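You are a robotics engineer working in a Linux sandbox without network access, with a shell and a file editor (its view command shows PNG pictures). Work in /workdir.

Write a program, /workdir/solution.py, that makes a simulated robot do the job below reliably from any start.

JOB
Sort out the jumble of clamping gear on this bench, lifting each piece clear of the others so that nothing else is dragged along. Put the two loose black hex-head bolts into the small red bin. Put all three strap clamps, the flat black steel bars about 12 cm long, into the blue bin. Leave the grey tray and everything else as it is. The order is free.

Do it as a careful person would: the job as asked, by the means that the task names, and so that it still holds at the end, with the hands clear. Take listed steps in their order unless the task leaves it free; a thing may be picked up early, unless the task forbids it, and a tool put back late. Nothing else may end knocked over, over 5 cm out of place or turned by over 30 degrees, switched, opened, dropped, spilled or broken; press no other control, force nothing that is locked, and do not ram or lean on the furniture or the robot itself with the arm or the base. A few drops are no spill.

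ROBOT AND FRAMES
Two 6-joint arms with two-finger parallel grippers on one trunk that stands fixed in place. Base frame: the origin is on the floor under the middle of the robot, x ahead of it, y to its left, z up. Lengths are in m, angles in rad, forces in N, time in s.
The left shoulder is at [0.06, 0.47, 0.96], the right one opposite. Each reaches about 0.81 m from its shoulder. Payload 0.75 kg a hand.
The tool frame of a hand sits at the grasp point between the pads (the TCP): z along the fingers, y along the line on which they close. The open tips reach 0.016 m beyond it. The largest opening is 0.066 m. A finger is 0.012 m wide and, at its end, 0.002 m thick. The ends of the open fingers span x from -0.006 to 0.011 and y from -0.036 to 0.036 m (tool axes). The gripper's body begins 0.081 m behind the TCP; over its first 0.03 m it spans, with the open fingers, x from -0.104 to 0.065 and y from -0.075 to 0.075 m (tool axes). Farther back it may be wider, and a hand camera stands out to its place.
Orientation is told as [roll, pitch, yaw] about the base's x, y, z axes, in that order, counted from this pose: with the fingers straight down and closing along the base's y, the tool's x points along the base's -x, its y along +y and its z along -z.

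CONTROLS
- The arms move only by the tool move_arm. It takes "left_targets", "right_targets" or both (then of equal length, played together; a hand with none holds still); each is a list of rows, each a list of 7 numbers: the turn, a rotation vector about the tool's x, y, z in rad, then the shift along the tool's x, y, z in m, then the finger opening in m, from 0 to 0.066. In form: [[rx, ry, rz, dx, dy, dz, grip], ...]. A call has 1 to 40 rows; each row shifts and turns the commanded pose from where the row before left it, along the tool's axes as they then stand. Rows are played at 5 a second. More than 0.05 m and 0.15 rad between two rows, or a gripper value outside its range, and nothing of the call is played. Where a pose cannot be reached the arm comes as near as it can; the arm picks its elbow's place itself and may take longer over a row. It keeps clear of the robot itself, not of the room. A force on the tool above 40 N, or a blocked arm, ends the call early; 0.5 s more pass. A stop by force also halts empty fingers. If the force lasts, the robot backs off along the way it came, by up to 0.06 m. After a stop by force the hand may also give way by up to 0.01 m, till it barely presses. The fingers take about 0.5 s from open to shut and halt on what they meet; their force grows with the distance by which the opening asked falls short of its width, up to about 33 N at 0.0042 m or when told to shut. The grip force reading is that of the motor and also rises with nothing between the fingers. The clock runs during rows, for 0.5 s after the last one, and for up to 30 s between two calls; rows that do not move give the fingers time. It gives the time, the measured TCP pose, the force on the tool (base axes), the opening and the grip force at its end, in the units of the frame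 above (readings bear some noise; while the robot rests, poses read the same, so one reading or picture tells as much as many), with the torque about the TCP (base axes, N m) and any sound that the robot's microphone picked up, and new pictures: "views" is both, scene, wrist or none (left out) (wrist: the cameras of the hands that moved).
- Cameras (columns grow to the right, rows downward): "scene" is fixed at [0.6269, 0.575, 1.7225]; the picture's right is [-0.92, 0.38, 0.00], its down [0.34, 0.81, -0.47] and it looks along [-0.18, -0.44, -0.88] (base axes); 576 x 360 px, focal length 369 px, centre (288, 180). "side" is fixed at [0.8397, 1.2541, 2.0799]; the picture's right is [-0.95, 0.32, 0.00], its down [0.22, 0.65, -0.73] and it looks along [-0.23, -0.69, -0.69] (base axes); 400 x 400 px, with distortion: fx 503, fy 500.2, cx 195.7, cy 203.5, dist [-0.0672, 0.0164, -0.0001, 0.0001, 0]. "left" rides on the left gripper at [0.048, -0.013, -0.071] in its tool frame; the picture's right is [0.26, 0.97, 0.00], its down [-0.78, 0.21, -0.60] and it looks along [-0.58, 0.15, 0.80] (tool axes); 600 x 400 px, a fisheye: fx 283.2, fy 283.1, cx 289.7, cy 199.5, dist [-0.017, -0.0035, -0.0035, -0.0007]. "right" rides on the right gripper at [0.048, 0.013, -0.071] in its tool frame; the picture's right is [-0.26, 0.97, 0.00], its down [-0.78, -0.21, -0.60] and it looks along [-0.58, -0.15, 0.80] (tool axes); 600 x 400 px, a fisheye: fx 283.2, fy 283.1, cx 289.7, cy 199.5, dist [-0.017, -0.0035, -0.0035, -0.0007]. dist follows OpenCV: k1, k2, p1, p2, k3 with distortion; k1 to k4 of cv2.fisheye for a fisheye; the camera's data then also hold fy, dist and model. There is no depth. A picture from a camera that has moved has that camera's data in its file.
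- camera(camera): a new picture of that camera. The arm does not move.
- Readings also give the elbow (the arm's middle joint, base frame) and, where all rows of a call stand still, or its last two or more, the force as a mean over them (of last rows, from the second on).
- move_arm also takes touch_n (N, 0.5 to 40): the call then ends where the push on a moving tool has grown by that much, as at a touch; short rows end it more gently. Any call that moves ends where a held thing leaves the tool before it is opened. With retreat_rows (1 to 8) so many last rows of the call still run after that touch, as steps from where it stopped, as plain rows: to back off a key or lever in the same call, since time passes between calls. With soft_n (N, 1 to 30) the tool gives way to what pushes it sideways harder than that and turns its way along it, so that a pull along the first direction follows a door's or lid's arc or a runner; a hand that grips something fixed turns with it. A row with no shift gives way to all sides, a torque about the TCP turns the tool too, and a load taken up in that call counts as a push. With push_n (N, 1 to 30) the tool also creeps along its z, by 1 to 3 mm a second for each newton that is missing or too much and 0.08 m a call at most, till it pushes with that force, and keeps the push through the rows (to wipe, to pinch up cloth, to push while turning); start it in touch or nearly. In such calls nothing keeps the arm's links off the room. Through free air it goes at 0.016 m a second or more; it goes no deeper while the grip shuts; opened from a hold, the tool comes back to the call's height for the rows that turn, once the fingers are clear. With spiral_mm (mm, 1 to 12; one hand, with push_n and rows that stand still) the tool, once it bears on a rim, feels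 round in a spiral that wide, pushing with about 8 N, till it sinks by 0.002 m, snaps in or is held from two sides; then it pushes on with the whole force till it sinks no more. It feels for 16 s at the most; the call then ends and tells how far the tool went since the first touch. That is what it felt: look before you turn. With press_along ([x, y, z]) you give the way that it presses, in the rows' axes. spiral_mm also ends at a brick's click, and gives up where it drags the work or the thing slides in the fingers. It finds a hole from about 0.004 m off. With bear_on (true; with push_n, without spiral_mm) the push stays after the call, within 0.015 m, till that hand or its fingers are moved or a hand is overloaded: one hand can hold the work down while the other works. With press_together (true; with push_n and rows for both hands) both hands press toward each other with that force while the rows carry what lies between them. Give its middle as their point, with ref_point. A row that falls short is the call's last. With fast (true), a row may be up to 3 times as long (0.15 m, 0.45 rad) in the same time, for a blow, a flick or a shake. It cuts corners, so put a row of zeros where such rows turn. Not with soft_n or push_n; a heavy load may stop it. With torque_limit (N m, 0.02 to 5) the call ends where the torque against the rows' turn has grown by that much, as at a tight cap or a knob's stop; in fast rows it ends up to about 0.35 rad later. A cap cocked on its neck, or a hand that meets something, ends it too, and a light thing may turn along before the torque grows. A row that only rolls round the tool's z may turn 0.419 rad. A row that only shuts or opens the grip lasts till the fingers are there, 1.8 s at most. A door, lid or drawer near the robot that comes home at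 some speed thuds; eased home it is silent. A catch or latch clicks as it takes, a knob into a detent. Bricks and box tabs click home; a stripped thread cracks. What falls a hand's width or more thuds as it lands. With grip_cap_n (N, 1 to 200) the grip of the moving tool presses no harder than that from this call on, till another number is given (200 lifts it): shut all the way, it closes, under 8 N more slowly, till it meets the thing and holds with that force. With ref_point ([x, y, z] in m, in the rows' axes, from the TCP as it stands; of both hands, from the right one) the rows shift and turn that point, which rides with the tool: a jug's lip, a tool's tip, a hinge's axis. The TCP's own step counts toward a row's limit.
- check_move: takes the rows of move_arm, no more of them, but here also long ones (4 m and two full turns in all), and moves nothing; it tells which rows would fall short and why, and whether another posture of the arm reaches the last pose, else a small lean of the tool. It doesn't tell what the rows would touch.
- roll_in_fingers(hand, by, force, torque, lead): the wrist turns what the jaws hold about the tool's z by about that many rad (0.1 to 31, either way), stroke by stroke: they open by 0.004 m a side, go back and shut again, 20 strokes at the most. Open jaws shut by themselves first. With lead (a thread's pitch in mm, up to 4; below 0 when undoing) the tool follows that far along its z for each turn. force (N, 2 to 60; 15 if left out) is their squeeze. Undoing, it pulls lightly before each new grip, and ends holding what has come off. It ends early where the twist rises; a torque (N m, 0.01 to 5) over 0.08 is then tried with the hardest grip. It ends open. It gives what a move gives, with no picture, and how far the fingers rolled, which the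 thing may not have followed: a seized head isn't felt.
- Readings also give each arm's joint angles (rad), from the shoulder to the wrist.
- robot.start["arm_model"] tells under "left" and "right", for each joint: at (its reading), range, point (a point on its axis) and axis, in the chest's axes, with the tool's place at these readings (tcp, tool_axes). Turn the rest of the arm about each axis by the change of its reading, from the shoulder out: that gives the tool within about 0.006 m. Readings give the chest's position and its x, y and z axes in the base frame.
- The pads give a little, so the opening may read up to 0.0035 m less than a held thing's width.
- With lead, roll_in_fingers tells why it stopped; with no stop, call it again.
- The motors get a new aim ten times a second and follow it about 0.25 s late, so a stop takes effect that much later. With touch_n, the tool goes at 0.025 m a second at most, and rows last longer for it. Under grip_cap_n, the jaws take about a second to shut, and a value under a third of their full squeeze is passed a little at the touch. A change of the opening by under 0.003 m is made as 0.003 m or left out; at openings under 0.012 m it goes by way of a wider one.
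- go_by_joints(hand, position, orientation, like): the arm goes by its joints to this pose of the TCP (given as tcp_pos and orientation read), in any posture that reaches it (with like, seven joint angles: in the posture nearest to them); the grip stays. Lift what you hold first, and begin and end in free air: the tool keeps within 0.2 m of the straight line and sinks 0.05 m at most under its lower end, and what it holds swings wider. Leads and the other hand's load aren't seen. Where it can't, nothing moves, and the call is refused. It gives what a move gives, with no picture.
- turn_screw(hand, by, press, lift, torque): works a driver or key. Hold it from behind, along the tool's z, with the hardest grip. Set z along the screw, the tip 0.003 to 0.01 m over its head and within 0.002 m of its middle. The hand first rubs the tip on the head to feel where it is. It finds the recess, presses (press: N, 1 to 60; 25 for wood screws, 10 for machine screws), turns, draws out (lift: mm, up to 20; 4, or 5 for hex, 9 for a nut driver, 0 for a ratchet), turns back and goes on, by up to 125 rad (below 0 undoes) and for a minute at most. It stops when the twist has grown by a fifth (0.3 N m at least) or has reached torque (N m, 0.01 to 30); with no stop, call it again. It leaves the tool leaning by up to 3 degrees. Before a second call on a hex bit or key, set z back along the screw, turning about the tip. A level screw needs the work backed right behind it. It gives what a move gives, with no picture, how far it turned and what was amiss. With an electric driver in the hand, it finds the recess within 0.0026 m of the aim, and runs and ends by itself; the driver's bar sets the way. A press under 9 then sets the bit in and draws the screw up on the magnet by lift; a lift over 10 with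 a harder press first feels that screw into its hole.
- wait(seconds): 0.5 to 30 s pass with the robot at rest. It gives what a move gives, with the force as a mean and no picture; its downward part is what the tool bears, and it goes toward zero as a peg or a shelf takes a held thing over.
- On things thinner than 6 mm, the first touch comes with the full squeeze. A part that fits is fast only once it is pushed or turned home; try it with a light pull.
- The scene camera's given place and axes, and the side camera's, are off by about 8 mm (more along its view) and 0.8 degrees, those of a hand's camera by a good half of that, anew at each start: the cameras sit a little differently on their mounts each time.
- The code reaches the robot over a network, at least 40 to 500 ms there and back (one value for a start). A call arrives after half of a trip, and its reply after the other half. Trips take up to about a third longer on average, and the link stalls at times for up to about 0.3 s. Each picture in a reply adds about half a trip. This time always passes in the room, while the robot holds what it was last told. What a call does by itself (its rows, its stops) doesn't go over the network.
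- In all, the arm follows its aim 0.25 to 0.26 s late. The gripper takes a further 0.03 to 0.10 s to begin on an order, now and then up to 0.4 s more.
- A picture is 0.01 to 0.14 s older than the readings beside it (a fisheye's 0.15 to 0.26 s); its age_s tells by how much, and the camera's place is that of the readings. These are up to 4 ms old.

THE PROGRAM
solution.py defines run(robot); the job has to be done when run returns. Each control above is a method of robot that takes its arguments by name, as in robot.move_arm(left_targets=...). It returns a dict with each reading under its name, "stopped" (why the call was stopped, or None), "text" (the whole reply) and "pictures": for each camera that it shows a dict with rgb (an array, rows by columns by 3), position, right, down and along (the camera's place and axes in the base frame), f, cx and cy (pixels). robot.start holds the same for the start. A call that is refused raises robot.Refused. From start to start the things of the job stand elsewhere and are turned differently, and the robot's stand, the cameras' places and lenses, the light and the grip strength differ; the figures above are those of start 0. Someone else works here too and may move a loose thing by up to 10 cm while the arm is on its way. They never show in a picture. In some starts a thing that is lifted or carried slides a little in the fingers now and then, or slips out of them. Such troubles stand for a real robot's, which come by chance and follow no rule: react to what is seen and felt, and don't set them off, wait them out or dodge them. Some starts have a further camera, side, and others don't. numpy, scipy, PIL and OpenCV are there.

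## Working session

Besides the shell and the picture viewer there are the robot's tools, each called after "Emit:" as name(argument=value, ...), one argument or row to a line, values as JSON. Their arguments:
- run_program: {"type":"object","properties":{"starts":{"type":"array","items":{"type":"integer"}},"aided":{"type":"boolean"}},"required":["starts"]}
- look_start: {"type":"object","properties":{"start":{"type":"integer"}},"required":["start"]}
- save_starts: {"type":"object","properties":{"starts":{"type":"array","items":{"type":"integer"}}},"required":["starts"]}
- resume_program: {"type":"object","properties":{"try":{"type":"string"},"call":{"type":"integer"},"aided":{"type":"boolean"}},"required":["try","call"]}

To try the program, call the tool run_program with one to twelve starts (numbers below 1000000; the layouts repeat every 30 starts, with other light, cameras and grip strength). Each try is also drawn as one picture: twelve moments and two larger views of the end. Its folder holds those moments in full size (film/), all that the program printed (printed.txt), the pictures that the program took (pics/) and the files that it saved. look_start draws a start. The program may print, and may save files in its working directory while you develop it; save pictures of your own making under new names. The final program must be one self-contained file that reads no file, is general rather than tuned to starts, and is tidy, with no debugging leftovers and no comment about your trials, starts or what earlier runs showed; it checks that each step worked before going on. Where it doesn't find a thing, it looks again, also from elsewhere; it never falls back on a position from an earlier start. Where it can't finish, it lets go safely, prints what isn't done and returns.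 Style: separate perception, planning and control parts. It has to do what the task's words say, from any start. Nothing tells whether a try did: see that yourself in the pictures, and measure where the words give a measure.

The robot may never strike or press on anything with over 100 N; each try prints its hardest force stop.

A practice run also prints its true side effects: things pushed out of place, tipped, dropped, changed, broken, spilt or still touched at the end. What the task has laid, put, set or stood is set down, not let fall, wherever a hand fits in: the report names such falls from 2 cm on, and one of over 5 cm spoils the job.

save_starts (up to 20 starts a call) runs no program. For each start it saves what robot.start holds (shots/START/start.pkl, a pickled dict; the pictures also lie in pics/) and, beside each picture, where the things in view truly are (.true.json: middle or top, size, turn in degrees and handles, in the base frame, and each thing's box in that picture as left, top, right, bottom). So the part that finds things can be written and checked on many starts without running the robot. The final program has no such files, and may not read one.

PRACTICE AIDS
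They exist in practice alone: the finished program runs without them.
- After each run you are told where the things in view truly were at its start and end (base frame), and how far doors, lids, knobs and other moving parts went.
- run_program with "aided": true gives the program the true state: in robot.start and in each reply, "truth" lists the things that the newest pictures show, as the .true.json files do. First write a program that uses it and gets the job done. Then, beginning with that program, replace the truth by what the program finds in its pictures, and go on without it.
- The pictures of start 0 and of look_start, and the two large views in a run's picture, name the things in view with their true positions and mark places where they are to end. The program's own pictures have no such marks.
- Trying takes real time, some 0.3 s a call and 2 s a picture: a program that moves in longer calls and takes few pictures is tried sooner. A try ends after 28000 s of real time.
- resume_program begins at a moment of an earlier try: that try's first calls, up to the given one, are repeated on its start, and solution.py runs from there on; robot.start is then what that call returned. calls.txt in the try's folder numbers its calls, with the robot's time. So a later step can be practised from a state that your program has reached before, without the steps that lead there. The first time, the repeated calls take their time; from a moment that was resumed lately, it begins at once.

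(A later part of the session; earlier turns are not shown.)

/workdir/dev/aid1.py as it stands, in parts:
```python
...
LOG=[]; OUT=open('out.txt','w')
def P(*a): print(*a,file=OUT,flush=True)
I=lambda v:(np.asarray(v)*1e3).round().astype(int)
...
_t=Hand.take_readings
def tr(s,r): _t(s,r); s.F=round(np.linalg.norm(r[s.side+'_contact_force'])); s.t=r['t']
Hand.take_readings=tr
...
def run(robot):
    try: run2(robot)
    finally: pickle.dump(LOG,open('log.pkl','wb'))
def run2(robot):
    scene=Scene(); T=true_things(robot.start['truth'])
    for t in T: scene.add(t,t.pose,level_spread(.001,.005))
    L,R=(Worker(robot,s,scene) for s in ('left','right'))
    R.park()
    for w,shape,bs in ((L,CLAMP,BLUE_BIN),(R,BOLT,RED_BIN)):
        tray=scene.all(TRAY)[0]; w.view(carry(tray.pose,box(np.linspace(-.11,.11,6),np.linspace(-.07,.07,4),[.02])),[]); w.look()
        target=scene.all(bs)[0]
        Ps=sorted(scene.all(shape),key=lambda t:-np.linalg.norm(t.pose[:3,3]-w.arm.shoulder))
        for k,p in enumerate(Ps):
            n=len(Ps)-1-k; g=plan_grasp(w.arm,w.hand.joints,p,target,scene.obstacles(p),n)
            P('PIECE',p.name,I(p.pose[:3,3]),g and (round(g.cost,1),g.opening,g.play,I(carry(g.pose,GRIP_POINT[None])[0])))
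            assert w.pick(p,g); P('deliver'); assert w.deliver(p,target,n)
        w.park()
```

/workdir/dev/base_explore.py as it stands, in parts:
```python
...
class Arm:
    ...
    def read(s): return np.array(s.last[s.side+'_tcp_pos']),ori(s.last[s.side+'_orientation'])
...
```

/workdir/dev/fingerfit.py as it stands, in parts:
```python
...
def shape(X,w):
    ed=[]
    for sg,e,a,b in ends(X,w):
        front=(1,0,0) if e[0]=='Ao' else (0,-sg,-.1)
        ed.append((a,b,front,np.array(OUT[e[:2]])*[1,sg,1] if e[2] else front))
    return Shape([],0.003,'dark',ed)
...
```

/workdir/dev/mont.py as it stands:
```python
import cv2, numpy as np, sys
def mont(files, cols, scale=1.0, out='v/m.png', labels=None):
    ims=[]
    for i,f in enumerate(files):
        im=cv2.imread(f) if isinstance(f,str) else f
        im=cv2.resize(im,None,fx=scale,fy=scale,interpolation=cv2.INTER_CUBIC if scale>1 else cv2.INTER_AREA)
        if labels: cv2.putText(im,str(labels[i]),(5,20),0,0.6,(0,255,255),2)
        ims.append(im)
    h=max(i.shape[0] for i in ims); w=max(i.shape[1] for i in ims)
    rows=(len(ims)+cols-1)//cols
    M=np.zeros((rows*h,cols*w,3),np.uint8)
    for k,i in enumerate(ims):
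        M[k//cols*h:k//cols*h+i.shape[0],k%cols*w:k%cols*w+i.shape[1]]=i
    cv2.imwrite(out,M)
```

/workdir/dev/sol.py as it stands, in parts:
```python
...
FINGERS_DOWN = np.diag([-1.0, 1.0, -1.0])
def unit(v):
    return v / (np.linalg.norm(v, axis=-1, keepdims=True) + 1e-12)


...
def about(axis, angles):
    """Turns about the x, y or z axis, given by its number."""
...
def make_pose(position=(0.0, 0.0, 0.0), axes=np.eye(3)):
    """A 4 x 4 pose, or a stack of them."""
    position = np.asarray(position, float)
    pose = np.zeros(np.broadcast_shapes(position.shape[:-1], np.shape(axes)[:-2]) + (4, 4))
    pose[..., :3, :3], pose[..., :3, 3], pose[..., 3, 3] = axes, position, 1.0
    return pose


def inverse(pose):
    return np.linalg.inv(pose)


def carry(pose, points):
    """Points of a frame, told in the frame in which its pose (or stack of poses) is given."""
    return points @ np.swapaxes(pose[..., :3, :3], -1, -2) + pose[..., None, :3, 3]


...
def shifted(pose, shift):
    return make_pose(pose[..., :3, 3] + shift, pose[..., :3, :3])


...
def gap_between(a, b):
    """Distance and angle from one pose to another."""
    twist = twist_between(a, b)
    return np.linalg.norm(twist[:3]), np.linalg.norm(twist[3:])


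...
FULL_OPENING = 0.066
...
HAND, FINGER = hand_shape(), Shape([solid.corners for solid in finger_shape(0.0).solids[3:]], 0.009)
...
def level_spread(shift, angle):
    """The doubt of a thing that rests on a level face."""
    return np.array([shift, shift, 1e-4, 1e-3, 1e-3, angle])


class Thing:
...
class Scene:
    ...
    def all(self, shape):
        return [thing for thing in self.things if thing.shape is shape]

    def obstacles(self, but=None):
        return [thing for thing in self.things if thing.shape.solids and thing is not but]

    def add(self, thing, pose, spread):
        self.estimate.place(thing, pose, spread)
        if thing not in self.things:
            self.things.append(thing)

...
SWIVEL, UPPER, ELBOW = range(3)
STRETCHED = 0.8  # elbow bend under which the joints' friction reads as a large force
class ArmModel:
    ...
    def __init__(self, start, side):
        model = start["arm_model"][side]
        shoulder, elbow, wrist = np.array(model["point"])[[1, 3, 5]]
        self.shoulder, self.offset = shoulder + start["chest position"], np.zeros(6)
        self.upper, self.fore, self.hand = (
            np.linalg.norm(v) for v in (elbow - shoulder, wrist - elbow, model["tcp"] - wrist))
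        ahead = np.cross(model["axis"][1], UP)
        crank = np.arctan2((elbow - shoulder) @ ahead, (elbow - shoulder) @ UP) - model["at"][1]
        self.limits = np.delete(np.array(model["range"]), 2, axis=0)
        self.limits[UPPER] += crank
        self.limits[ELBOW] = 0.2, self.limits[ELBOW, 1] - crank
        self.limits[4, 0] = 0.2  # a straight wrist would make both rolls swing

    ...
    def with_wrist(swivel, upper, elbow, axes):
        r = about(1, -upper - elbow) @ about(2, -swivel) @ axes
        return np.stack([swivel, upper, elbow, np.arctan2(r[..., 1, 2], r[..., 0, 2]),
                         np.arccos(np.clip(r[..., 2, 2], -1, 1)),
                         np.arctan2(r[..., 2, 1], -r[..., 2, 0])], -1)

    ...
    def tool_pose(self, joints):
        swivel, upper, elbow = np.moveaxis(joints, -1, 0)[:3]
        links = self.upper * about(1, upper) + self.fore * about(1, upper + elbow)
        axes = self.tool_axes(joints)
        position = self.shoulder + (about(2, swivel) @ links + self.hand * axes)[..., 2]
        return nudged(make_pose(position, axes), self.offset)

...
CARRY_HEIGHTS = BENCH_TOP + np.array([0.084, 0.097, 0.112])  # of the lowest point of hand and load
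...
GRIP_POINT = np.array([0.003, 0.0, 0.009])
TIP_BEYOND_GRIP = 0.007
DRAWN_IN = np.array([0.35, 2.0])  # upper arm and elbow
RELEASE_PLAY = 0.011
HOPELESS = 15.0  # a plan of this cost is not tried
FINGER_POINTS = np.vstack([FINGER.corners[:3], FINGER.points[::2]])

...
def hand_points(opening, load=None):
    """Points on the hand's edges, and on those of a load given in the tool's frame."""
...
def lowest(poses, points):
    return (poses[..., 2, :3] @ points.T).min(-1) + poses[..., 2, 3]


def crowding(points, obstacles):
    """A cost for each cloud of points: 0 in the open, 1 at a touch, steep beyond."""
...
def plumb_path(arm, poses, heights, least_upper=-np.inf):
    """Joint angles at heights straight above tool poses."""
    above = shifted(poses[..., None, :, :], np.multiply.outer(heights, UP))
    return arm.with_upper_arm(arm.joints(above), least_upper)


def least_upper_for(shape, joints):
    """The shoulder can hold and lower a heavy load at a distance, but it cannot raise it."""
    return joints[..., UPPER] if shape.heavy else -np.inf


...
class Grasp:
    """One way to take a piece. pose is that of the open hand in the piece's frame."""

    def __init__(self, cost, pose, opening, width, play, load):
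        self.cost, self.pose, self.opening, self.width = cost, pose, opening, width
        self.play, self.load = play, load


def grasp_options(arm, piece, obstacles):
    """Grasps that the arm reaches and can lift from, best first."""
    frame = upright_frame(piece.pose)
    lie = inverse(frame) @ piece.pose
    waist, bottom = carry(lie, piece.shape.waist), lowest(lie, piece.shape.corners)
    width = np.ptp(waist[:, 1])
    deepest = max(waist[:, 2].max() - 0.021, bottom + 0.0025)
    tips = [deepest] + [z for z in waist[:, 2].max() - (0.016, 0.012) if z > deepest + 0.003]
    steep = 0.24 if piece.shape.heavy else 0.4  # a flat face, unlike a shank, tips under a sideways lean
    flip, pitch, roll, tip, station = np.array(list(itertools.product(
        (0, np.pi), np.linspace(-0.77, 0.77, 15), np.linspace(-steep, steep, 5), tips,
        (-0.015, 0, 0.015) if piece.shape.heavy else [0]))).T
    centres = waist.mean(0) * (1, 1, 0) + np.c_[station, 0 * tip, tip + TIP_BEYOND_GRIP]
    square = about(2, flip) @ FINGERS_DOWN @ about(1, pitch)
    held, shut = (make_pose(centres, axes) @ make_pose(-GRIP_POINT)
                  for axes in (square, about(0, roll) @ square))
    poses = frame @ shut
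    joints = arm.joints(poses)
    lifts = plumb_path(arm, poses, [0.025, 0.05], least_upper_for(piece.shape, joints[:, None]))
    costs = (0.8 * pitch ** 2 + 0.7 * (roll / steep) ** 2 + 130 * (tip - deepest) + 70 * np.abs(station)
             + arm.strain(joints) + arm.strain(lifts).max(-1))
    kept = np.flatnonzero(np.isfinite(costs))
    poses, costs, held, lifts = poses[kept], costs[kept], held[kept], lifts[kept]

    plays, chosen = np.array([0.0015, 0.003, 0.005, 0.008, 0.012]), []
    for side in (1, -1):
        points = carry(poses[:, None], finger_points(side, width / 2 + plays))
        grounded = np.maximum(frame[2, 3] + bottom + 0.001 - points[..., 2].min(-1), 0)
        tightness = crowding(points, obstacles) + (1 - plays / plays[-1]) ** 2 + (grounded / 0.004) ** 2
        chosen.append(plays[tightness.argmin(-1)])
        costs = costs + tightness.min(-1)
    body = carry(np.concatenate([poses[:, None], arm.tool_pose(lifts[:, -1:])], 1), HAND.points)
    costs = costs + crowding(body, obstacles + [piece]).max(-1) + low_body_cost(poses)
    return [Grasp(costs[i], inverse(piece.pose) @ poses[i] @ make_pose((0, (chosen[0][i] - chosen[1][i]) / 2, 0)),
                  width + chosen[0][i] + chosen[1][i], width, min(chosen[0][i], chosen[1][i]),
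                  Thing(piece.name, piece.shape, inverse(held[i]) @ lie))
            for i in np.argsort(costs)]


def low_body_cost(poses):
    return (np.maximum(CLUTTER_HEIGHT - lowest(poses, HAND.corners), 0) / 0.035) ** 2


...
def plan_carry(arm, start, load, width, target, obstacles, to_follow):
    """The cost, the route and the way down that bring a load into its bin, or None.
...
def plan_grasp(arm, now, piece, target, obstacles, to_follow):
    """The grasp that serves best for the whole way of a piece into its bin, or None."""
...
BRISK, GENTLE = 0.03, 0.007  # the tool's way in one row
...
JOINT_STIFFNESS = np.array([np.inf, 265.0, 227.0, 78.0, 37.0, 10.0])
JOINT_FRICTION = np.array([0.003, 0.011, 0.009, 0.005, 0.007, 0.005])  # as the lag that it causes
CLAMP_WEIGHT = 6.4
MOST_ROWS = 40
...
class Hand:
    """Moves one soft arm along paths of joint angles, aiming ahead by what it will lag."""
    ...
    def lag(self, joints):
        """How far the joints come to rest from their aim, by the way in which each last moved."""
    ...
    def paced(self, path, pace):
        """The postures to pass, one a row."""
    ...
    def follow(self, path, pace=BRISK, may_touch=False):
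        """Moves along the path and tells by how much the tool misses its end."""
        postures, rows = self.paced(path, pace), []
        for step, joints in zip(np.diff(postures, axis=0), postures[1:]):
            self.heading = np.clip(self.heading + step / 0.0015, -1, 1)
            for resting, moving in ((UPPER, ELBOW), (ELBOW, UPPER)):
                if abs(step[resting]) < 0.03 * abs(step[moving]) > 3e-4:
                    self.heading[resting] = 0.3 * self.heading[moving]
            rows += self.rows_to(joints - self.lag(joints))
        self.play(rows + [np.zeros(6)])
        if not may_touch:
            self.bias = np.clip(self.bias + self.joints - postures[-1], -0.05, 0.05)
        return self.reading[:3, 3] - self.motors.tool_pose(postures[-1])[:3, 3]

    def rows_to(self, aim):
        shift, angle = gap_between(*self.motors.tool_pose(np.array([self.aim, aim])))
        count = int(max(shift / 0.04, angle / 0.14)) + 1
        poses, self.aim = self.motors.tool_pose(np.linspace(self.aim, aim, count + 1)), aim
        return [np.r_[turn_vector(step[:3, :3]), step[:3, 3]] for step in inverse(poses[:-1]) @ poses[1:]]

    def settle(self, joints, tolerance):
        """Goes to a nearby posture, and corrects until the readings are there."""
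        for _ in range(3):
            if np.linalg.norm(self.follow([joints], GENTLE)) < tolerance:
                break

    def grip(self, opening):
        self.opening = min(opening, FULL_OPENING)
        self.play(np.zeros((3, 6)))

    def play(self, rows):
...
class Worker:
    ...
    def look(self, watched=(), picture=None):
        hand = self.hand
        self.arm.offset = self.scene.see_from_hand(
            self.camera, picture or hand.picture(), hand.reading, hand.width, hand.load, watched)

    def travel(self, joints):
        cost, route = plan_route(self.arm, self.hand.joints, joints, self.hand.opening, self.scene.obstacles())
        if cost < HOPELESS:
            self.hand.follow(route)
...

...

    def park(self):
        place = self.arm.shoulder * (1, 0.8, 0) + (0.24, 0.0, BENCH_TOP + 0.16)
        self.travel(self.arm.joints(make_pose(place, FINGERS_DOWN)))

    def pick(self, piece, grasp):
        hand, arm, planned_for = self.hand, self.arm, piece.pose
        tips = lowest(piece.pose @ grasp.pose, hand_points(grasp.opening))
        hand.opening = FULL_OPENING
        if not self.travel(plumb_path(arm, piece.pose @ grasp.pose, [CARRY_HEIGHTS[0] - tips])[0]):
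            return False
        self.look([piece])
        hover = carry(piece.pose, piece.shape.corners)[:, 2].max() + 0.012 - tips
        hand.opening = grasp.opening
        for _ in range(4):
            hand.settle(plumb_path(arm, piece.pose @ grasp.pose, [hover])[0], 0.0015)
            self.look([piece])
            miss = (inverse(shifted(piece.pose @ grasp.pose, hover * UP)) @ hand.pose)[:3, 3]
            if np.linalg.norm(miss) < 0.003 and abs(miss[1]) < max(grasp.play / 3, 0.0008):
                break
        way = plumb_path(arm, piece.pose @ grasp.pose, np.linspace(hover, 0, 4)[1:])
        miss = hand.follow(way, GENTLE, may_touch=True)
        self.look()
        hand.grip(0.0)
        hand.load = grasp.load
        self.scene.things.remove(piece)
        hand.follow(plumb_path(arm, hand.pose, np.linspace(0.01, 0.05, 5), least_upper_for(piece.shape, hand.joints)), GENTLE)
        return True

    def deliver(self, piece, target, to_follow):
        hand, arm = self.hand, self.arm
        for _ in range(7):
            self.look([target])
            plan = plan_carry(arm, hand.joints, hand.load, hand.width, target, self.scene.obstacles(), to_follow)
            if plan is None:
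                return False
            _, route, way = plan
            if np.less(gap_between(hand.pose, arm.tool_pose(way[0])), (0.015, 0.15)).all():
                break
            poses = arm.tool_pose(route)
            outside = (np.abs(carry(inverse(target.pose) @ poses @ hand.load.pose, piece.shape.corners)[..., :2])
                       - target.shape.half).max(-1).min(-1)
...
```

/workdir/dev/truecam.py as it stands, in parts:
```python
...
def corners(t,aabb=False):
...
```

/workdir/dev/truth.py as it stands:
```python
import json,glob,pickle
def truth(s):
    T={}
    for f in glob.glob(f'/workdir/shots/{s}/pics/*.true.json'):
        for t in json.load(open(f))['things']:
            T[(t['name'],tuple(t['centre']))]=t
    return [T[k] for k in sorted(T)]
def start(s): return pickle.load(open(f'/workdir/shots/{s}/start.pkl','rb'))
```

View /workdir/runs/008_start0/film.png

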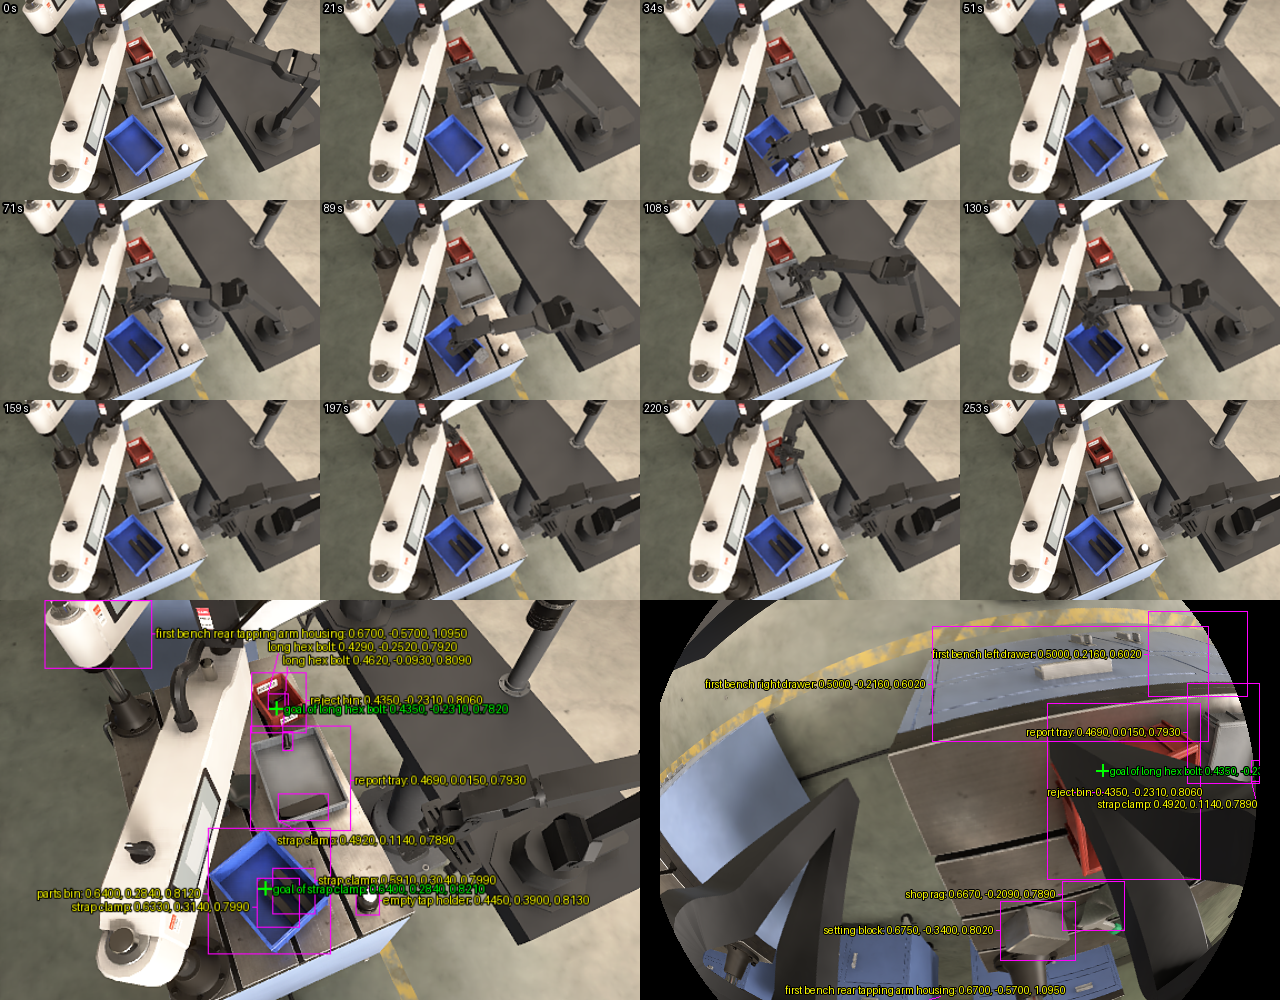

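```bash
cd /workdir; tail -12 runs/008_start0/out.txt | cut -c1-175 | tr -s ' '; cd dev; python3 - <<'P'
from truth import *
import numpy as np, collections
D=collections.defaultdict(list)
for s in range(30):
    T=truth(s); c=np.array([t for t in T if 'tray' in t['name']][0]['centre'])*[1,1,0]
    for t in T:
        D[(t['name'],tuple((np.array(t['centre'])-c).round(2)))].append((s,t.get('size')))
for k,v in sorted(D.items()):
    if 'bin' not in k[0]: print(k[0],*k[1],len(v),v[0])
P
```

```text
 r t234 dq [ -220 -114 90 28 334 -2295] e [-5 -4 2 11 -1 -8] b [-5 -4 4 11 -2 -9] mm [0 0 1] F 10 w 0.0
look 40 [ 428 -214 874] [ 2 -2 -3 -102 -8 94] rejec:126:0.86 repor:51:0.53 bench:36:0.53 long :15:0.54
 held [ 429 -251 792] -158.0 0 [0.779, 0.804] mine [ 419 -214 868] 856
 r t236 dq [ 14 23 74 14 -123 -39] e [ 2 1 -3 -3 2 -1] b [ -2 -4 1 8 0 -10] mm [0 1 0] F 7 w 0.0
 r t238 dq [ -2 77 32 15 -108 -21] e [ 2 3 -5 0 5 4] b [ -2 -4 1 8 0 -10] mm [0 1 0] F 7 w 0.0
 r t239 dq [ -2 5 6 1 -14 -6] e [ 2 3 -3 1 3 4] b [ -2 -4 1 8 0 -10] mm [-1 1 -1] F 7 w 0.0
 r t240 dq [ -2 5 5 1 -13 -6] e [ 2 0 -3 0 6 4] b [ -2 -4 1 8 0 -10] mm [-1 1 1] F 12 w 0.0
 r t241 dq [ -2 9 4 1 -16 -7] e [ 1 -9 -3 1 12 4] b [ -2 -4 1 8 0 -10] mm [-1 1 5] F 17 w 0.0
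 r t242 dq [0 0 0 0 0 0] e [-2 0 1 6 -1 -2] b [ -2 -4 1 8 0 -10] mm [0 0 0] F 17 w 0.0
 r t245 dq [ -1 -145 -70 -31 213 42] e [-4 0 6 -1 -2 4] b [-7 -4 6 7 -2 -7] mm [ 0 -3 -1] F 9 w 0.0111
look 41 [ 422 -211 878] [ 2 0 -3 -108 -31 86] rejec:170:0.85 repor:21:0.19 bench:110:0.46 long :60:0.76 long :53:0.10
 r t252 dq [-266 -682 677 -40 -40 -276] e [-1 1 -2 3 -2 -5] b [ -8 -3 5 10 -4 -12] mm [1 0 0] F 14 w 0.0659
empty tap holder -0.42 0.16 1.27 21 (0, [0.049, 0.049, 0.075])
empty tap holder -0.01 0.4 0.81 28 (0, [0.049, 0.049, 0.075])
first bench front tapping arm chuck -0.42 0.16 1.31 10 (0, None)
first bench front tapping arm elbow 0.1 -0.1 1.24 29 (0, None)
first bench front tapping arm gas spring -0.04 0.04 1.38 29 (0, None)
first bench front tapping arm gas spring rod 0.05 -0.01 1.28 30 (0, None)
first bench front tapping arm housing 0.25 0.16 1.1 24 (0, None)
first bench front tapping arm lower bar -0.11 0.01 1.34 30 (0, None)
first bench front tapping arm power switch 0.33 0.29 1.19 3 (5, None)
first bench front tapping arm upper bar -0.11 0.01 1.43 20 (2, None)
first bench rear tapping arm gas spring rod -0.03 -0.7 1.28 1 (5, None)
first bench rear tapping arm housing 0.22 -0.56 1.1 1 (5, None)
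first bench rear tapping arm power switch 0.31 -0.44 1.19 1 (5, None)
long hex bolt -0.03 -0.08 0.79 30 (0, [0.062, 0.028, 0.025])
long hex bolt 0.03 -0.07 0.79 30 (0, [0.062, 0.028, 0.025])
report tray 0.0 0.0 0.79 30 (0, [0.252, 0.182, 0.035])
shop rag 0.21 -0.2 0.79 6 (1, None)
shop rag 0.21 0.01 0.79 7 (1, None)
strap clamp -0.03 0.03 0.8 30 (0, [0.124, 0.02, 0.04])
strap clamp 0.02 0.11 0.8 30 (0, [0.124, 0.02, 0.04])
strap clamp 0.03 0.03 0.8 30 (0, [0.124, 0.02, 0.04])
```

View /workdir/shots/0/pics/000_side.png

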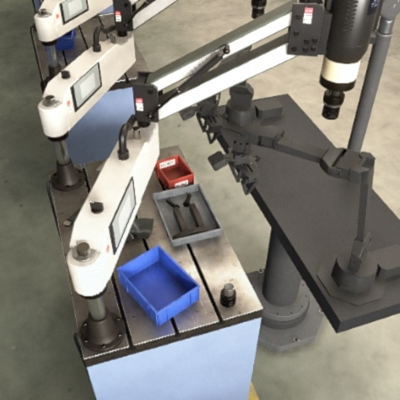

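```bash
cd /workdir/dev; python3 - <<'P'
from truth import *
import numpy as np
T=truth(5); c=np.array([t for t in T if 'tray' in t['name']][0]['centre'])*[1,1,0]
g=lambda n:complex(*(np.array([t for t in T if t['name'].endswith(n)][0]['centre'])-c)[:2])
print([ (t['name'][12:],t['centre']) for t in T if 'tapping' in t['name']])
fs,fh,fr,fe=g('front tapping arm power switch'),g('front tapping arm housing'),g('front tapping arm gas spring rod'),.104-.095j
rs,rh,rr=g('rear tapping arm power switch'),g('rear tapping arm housing'),g('rear tapping arm gas spring rod')
k=(rh-rs)/(fh-fs); re=rh+k*(fe-fh); k2=(rr-re)/(fr-fe); print(abs(k),re,abs(k2),re+k2/abs(k2)*(-.415+.159j-fe))
P
cd ..; python3 - <<'P'
import sys; sys.path.insert(0,'dev')
from mont import *
import pickle
L=pickle.load(open('runs/008_start0/log.pkl','rb'))
k=[2,4,6,7,8,19,21,23,24]
mont([L[i]['pic']['rgb'][...,::-1].copy() for i in k],3,.8,'v/a.png',k)
P
```

```text
[('front tapping arm gas spring rod', [0.354, 0.034, 1.283]), ('front tapping arm housing', [0.557, 0.195, 1.095]), ('front tapping arm lower bar', [0.193, 0.05, 1.335]), ('front tapping arm power switch', [0.633, 0.33, 1.19]), ('rear tapping arm gas spring rod', [0.279, -0.655, 1.285]), ('rear tapping arm housing', [0.52, -0.52, 1.095]), ('rear tapping arm power switch', [0.618, -0.399, 1.19])]
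1.00507026772918 (0.02632519478355061-0.7828539644181493j) 0.9773725892666344 (-0.48844987639435883-0.5203970611106188j)
```

View /workdir/v/a.png

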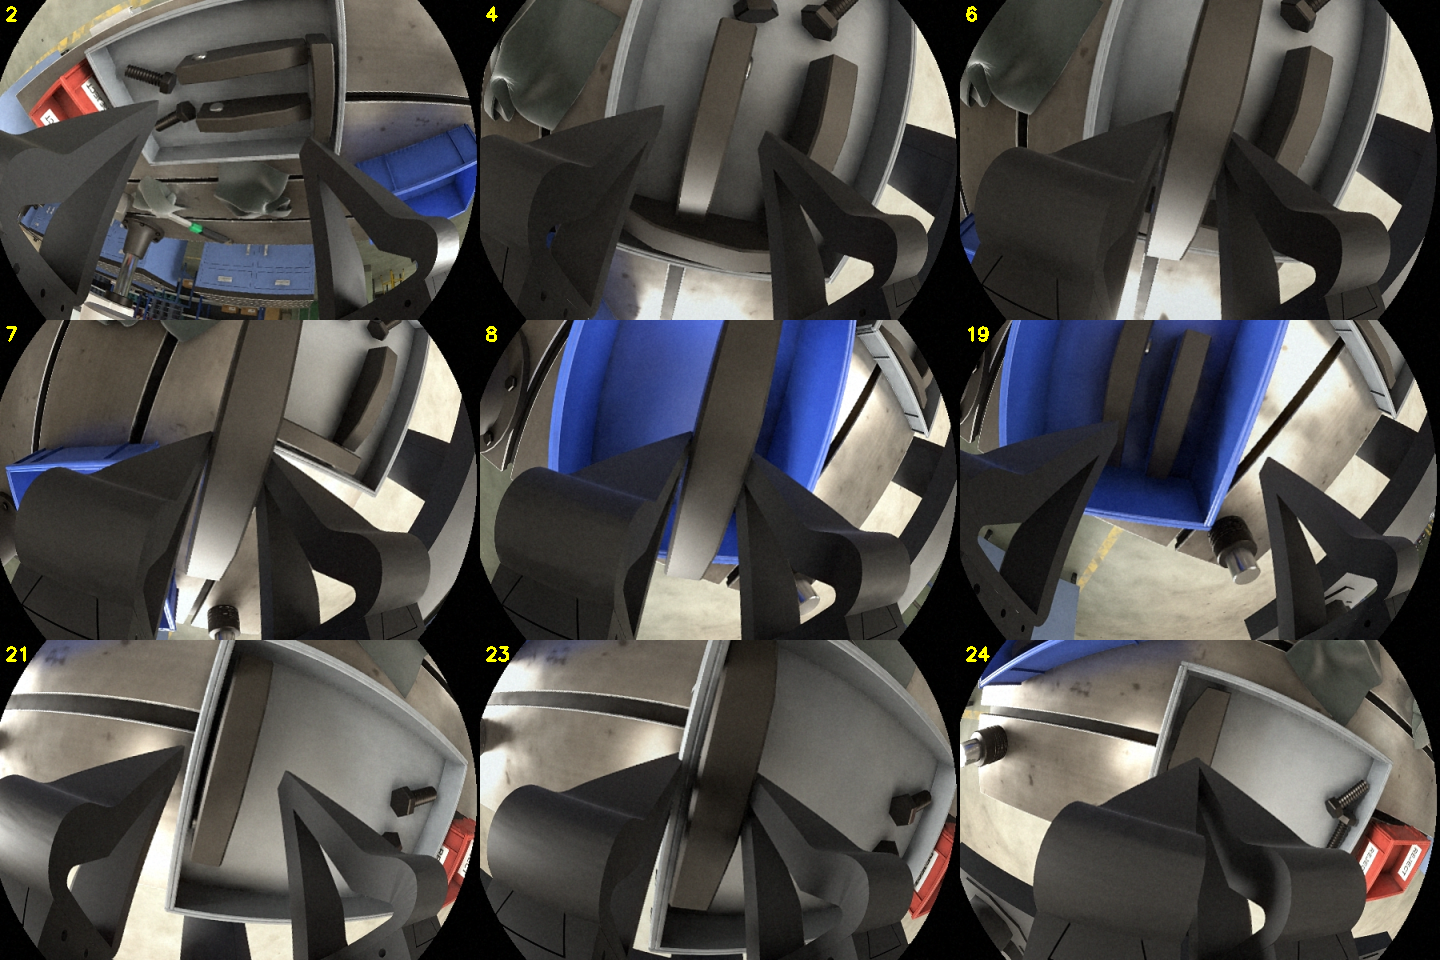

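```bash
cd /workdir
python3 - <<'P'
import re
def sub(f,a,b):
    s=open(f).read(); assert a in s,(f,a); open(f,'w').write(s.replace(a,b,1))
sub('src/60_arm.py',"        self.limits[UPPER] += crank\n","        self.limits[UPPER] = 0.2, self.limits[UPPER, 1] + crank  # chucks hang behind the shoulders\n")
f='src/65_plan.py'
sub(f,"DRAWN_IN = np.array([0.35, 2.0])","DRAWN_IN = np.array([0.42, 1.75])")
sub(f,'''    """One way to take a piece. pose is that of the open hand in the piece's frame."""

    def __init__(self, cost, pose, opening, width, play, load):
        self.cost, self.pose, self.opening, self.width = cost, pose, opening, width
        self.play, self.load = play, load
''','''    """One way to take a piece. pose is that of the open hand in the piece's frame.

    A shallow grasp beside a wall serves only to ease the piece out, along the tool's y.
    """

    def __init__(self, cost, shut_pose, width, depth, plays, load):
        self.cost, self.width, self.depth, self.load = cost, width, depth, load
        self.ease_out = (depth < FIRM_DEPTH) * np.sign(plays[0] - plays[1]) * 0.017
        plays = np.minimum(plays, plays.min() + 0.004)
        self.pose = shut_pose @ make_pose((0, (plays[0] - plays[1]) / 2, 0))
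        self.opening = width + plays.sum()
''')
sub(f,"RELEASE_PLAY =","FIRM_DEPTH = 0.013\nRELEASE_PLAY =")
sub(f,"    deepest = max(waist[:, 2].max() - 0.021, bottom + 0.0025)\n    tips = [deepest] + [z for z in waist[:, 2].max() - (0.016, 0.012) if z > deepest + 0.003]",
"    deepest = max(top - 0.021, bottom + 0.0025)\n    tips = [deepest] + [z for z in top - (0.016, 0.01) if z > deepest + 0.003]")
sub(f,"    width = np.ptp(waist[:, 1])\n","    width, top = np.ptp(waist[:, 1]), waist[:, 2].max()\n")
sub(f,"np.array([0.0015, 0.003, 0.005, 0.008, 0.012]), []","np.array([0.004, 0.006, 0.009, 0.012]), []")
sub(f,"tightness = crowding(points, obstacles) + (1 - plays / plays[-1]) ** 2 + (grounded / 0.004) ** 2","tightness = (crowding(points, obstacles).cumsum(-1) + 2 * (1 - plays / plays[-1]) ** 2\n                     + (grounded / 0.004) ** 2)")
s=open(f).read(); i=s.index("    return [Grasp(costs[i]"); j=s.index("def low_body_cost")
s=s[:i]+'''    return [Grasp(costs[i], inverse(piece.pose) @ poses[i], width, top - tip[kept[i]], np.array(chosen)[:, i],
                  Thing(piece.name, piece.shape, inverse(held[i]) @ lie))
            for i in np.argsort(costs)[:200]]


'''+s[j:]
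s=s.replace("FINGER_POINTS = np.vstack([FINGER.corners[:3], FINGER.points[::2]])","FINGER_POINTS = np.vstack([FINGER.corners[:2], np.linspace(*FINGER.corners[[2, 4]], 18), FINGER.points[::2]])")
open(f,'w').write(s)
f='src/70_control.py'
sub(f,'''        postures, rows = self.paced(path, pace), []
        for step, joints in zip(np.diff(postures, axis=0), postures[1:]):
            self.heading = np.clip(self.heading + step / 0.0015, -1, 1)
            for resting, moving in ((UPPER, ELBOW), (ELBOW, UPPER)):
                if abs(step[resting]) < 0.03 * abs(step[moving]) > 3e-4:
                    self.heading[resting] = 0.3 * self.heading[moving]
            rows += self.rows_to(joints - self.lag(joints))
        self.play(rows + [np.zeros(6)])
        if not may_touch:
            self.bias = np.clip(self.bias + self.joints - postures[-1], -0.05, 0.05)
''','''        postures, trailing, rows = self.paced(path, pace), self.joints, []
        for before, joints in zip(postures, [*postures[1:], postures[-1]]):
            motion, step = FOLLOW_RATE * (joints - trailing), np.abs(joints - before)
            trailing = trailing + motion
            self.heading = np.clip(self.heading + motion / 8e-4, -1, 1)
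            for resting, moving in ((UPPER, ELBOW), (ELBOW, UPPER)):
                if joints[ELBOW] < STRETCHED + 0.1 and step[resting] < 0.03 * step[moving] > 3e-4:
                    self.heading[resting], trailing[resting] = 0.3 * self.heading[moving], joints[resting]
            rows += self.rows_to(joints - self.lag(joints))
        self.play(rows)
        if not may_touch:
            self.bias = np.clip(self.bias + 0.5 * (self.joints - postures[-1]), -0.05, 0.05)
''')
sub(f,"[0.003, 0.011, 0.009, 0.005, 0.007, 0.005]","[0.0025, 0.01, 0.008, 0.004, 0.005, 0.004]")
sub(f,"CLAMP_WEIGHT =","FOLLOW_RATE = 0.6  # the share of the way to its aim that a joint covers in one row\nCLAMP_WEIGHT =")
s=open(f).read(); i=s.index("    def settle"); j=s.index("    def grip"); open(f,'w').write(s[:i]+s[j:])
f='src/80_job.py'
s=open(f).read(); i=s.index("    def park")
s=s[:i]+'''    def park(self):
        outward = -0.15 * np.sign(self.arm.shoulder[1])
        self.travel(self.arm.with_wrist(outward, *DRAWN_IN - (0.0, 0.25), FINGERS_DOWN))

    def rise(self, heights, pose=None, may_touch=False):
        """Moves through heights above a pose, or above where the hand is."""
        hand = self.hand
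        least = least_upper_for(hand.load.shape, hand.joints) if hand.load else -np.inf
        path = plumb_path(self.arm, hand.pose if pose is None else pose, heights, least)
        return hand.follow(path, GENTLE, may_touch)

    def take(self, piece, grasp):
        hand, arm, planned_for = self.hand, self.arm, piece.pose
        tips = lowest(piece.pose @ grasp.pose, hand_points(grasp.opening))
        hover = carry(piece.pose, piece.shape.corners)[:, 2].max() + 0.015 - tips
        hand.opening = FULL_OPENING
        if not self.travel(plumb_path(arm, piece.pose @ grasp.pose, [CARRY_HEIGHTS[0] - tips])[0]):
            return False
        self.look([piece])
        hand.opening = grasp.opening
        self.rise([hover], piece.pose @ grasp.pose)
        self.look([piece])
        miss = self.rise(np.linspace(hover - 0.008, 0, 3), piece.pose @ grasp.pose, may_touch=True)
        self.look()
        hand.grip(0.0)
        assert abs(hand.width - grasp.width) < .003
        hand.load = grasp.load
        self.scene.things.remove(piece)
        return True

    def set_down(self, piece, pose):
        hand = self.hand
        for height in np.arange(0.003, -0.03, -0.004):
            if self.rise([height], pose, may_touch=True)[2] > 0.0045:
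                break
        self.rise([0.0], may_touch=True)
        pose = hand.pose @ hand.load.pose
        self.scene.add(piece, make_pose([*pose[:2, 3], piece.pose[2, 3]], about(2, np.arctan2(pose[1, 0], pose[0, 0]))), level_spread(0.003, 0.05))
        hand.grip(hand.width + RELEASE_PLAY)
        hand.load = None

    def ease_out(self, piece, grasp):
        pose = shifted(self.hand.pose, grasp.ease_out * unit(self.hand.pose[:3, 1] * (1, 1, 0)))
        self.rise([0.008])
        self.look()
        self.rise([0.008], pose)
        self.look()
        self.set_down(piece, pose)
        self.rise(np.linspace(0.01, 0.04, 3))

    def deliver(self, piece, target, to_follow):
        hand, arm = self.hand, self.arm
        self.rise(np.linspace(0.01, 0.05, 5))
        for _ in range(7):
            self.look([target])
            assert hand.width > .01
            plan = plan_carry(arm, hand.joints, hand.load, hand.width, target, self.scene.obstacles(), to_follow)
            if plan is None:
                return False
            _, route, way = plan
            if np.less(gap_between(hand.pose, arm.tool_pose(way[0])), (0.015, 0.15)).all():
                break
            poses = arm.tool_pose(route)
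            outside = (np.abs(carry(inverse(target.pose) @ poses @ hand.load.pose, piece.shape.corners)[..., :2])
                       - target.shape.half).max(-1).min(-1)
            gate = np.argmax(outside < 0.025)
            hand.follow(route[:gate] if gap_between(poses[0], poses[gate])[0] > 0.07 else route)
        hand.follow(way[1:-1], GENTLE)
        self.set_down(piece, arm.tool_pose(way[-1]))
        hand.follow(way[-2::-1], 2 * GENTLE)
        hand.grip(FULL_OPENING)
        self.look([piece])
        return True
'''
open(f,'w').write(s)
f='dev/aid1.py'
sub(f,'''            n=len(Ps)-1-k; g=plan_grasp(w.arm,w.hand.joints,p,target,scene.obstacles(p),n)
            P('PIECE',p.name,I(p.pose[:3,3]),g and (round(g.cost,1),g.opening,g.play,I(carry(g.pose,GRIP_POINT[None])[0])))
            assert w.pick(p,g); P('deliver'); assert w.deliver(p,target,n)''','''            n=len(Ps)-1-k
            for j in range(2):
                g=plan_grasp(w.arm,w.hand.joints,p,target,scene.obstacles(p),n)
                P('PIECE',p.name,I(p.pose[:3,3]),g and ('%.1f'%g.cost,I([g.opening,g.depth,g.ease_out]),I(carry(g.pose,GRIP_POINT[None])[0]),(p.pose@g.pose)[2,:2].round(2)))
                assert w.take(p,g)
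                if g.ease_out and j==0: w.ease_out(p,g)
                else: break
            assert w.deliver(p,target,n)''')
sub(f,"def tr(s,r): _t(s,r);","CTRL=[]\n_r=Hand.rows_to\ndef rt(s,aim): CTRL.append((s.side,'aim',aim,s.heading.copy())); return _r(s,aim)\nHand.rows_to=rt\ndef tr(s,r): _t(s,r); CTRL.append((s.side,'read',s.joints,bool(s.load and s.load.shape.heavy)));")
sub(f,"    finally: pickle.dump(LOG,open('log.pkl','wb'))","    except Exception as e: import traceback; P(traceback.format_exc())\n    finally: pickle.dump(LOG,open('log.pkl','wb')); pickle.dump(CTRL,open('ctrl.pkl','wb'))")
P
dev/build.sh solution.py dev/truthmodels.py dev/aid1.py; dev/build.sh dev/sol.py; export OMP_NUM_THREADS=1; cd dev; python3 t3.py 0
```

```text
0 l 0 g0.4 c2.1 st -0 pit 0.33 rol -0.12 op 0.044 q [1.09 0.83] min3 0.42 -> [1.17 0.68] tilt [-0.  0.] at [ 0. -0.] 180 {'parts': 2, 'beam': 24} 0.8s
0 l 1 g0.1 c1.3 st -0 pit 0.33 rol 0.00 op 0.044 q [0.99 1.03] min3 0.62 -> [0.99 1.03] tilt [-0.01  0.04] at [-0.03 -0.04] -180 {'parts': 3} 0.5s
0 l 2 g3.6 c1.5 st 0 pit 0.55 rol 0.00 op 0.032 q [0.86 1.31] min3 0.69 -> [1.08 0.87] tilt [-0. -0.] at [-0.04  0.04] 10 {'parts': 2, 'beam': 19} 0.6s
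0 r 0 g1.3 c2.5 st 5 pit 0.24 rol -0.20 op 0.039 q [1.17 0.7 ] min3 0.45 -> [0.91 1.21] tilt [-0.  0.] at [ 0.02 -0.  ] -80 {'rejec': 2, 'beam': 13} 1.1s
0 r 1 g0.9 c0.8 st 5 pit 0.19 rol 0.00 op 0.039 q [0.88 1.24] min3 1.00 -> [0.79 1.4 ] tilt [0. 0.] at [-0.02 -0.02] 71 {'rejec': 2, 'beam': 24} 0.1s
```

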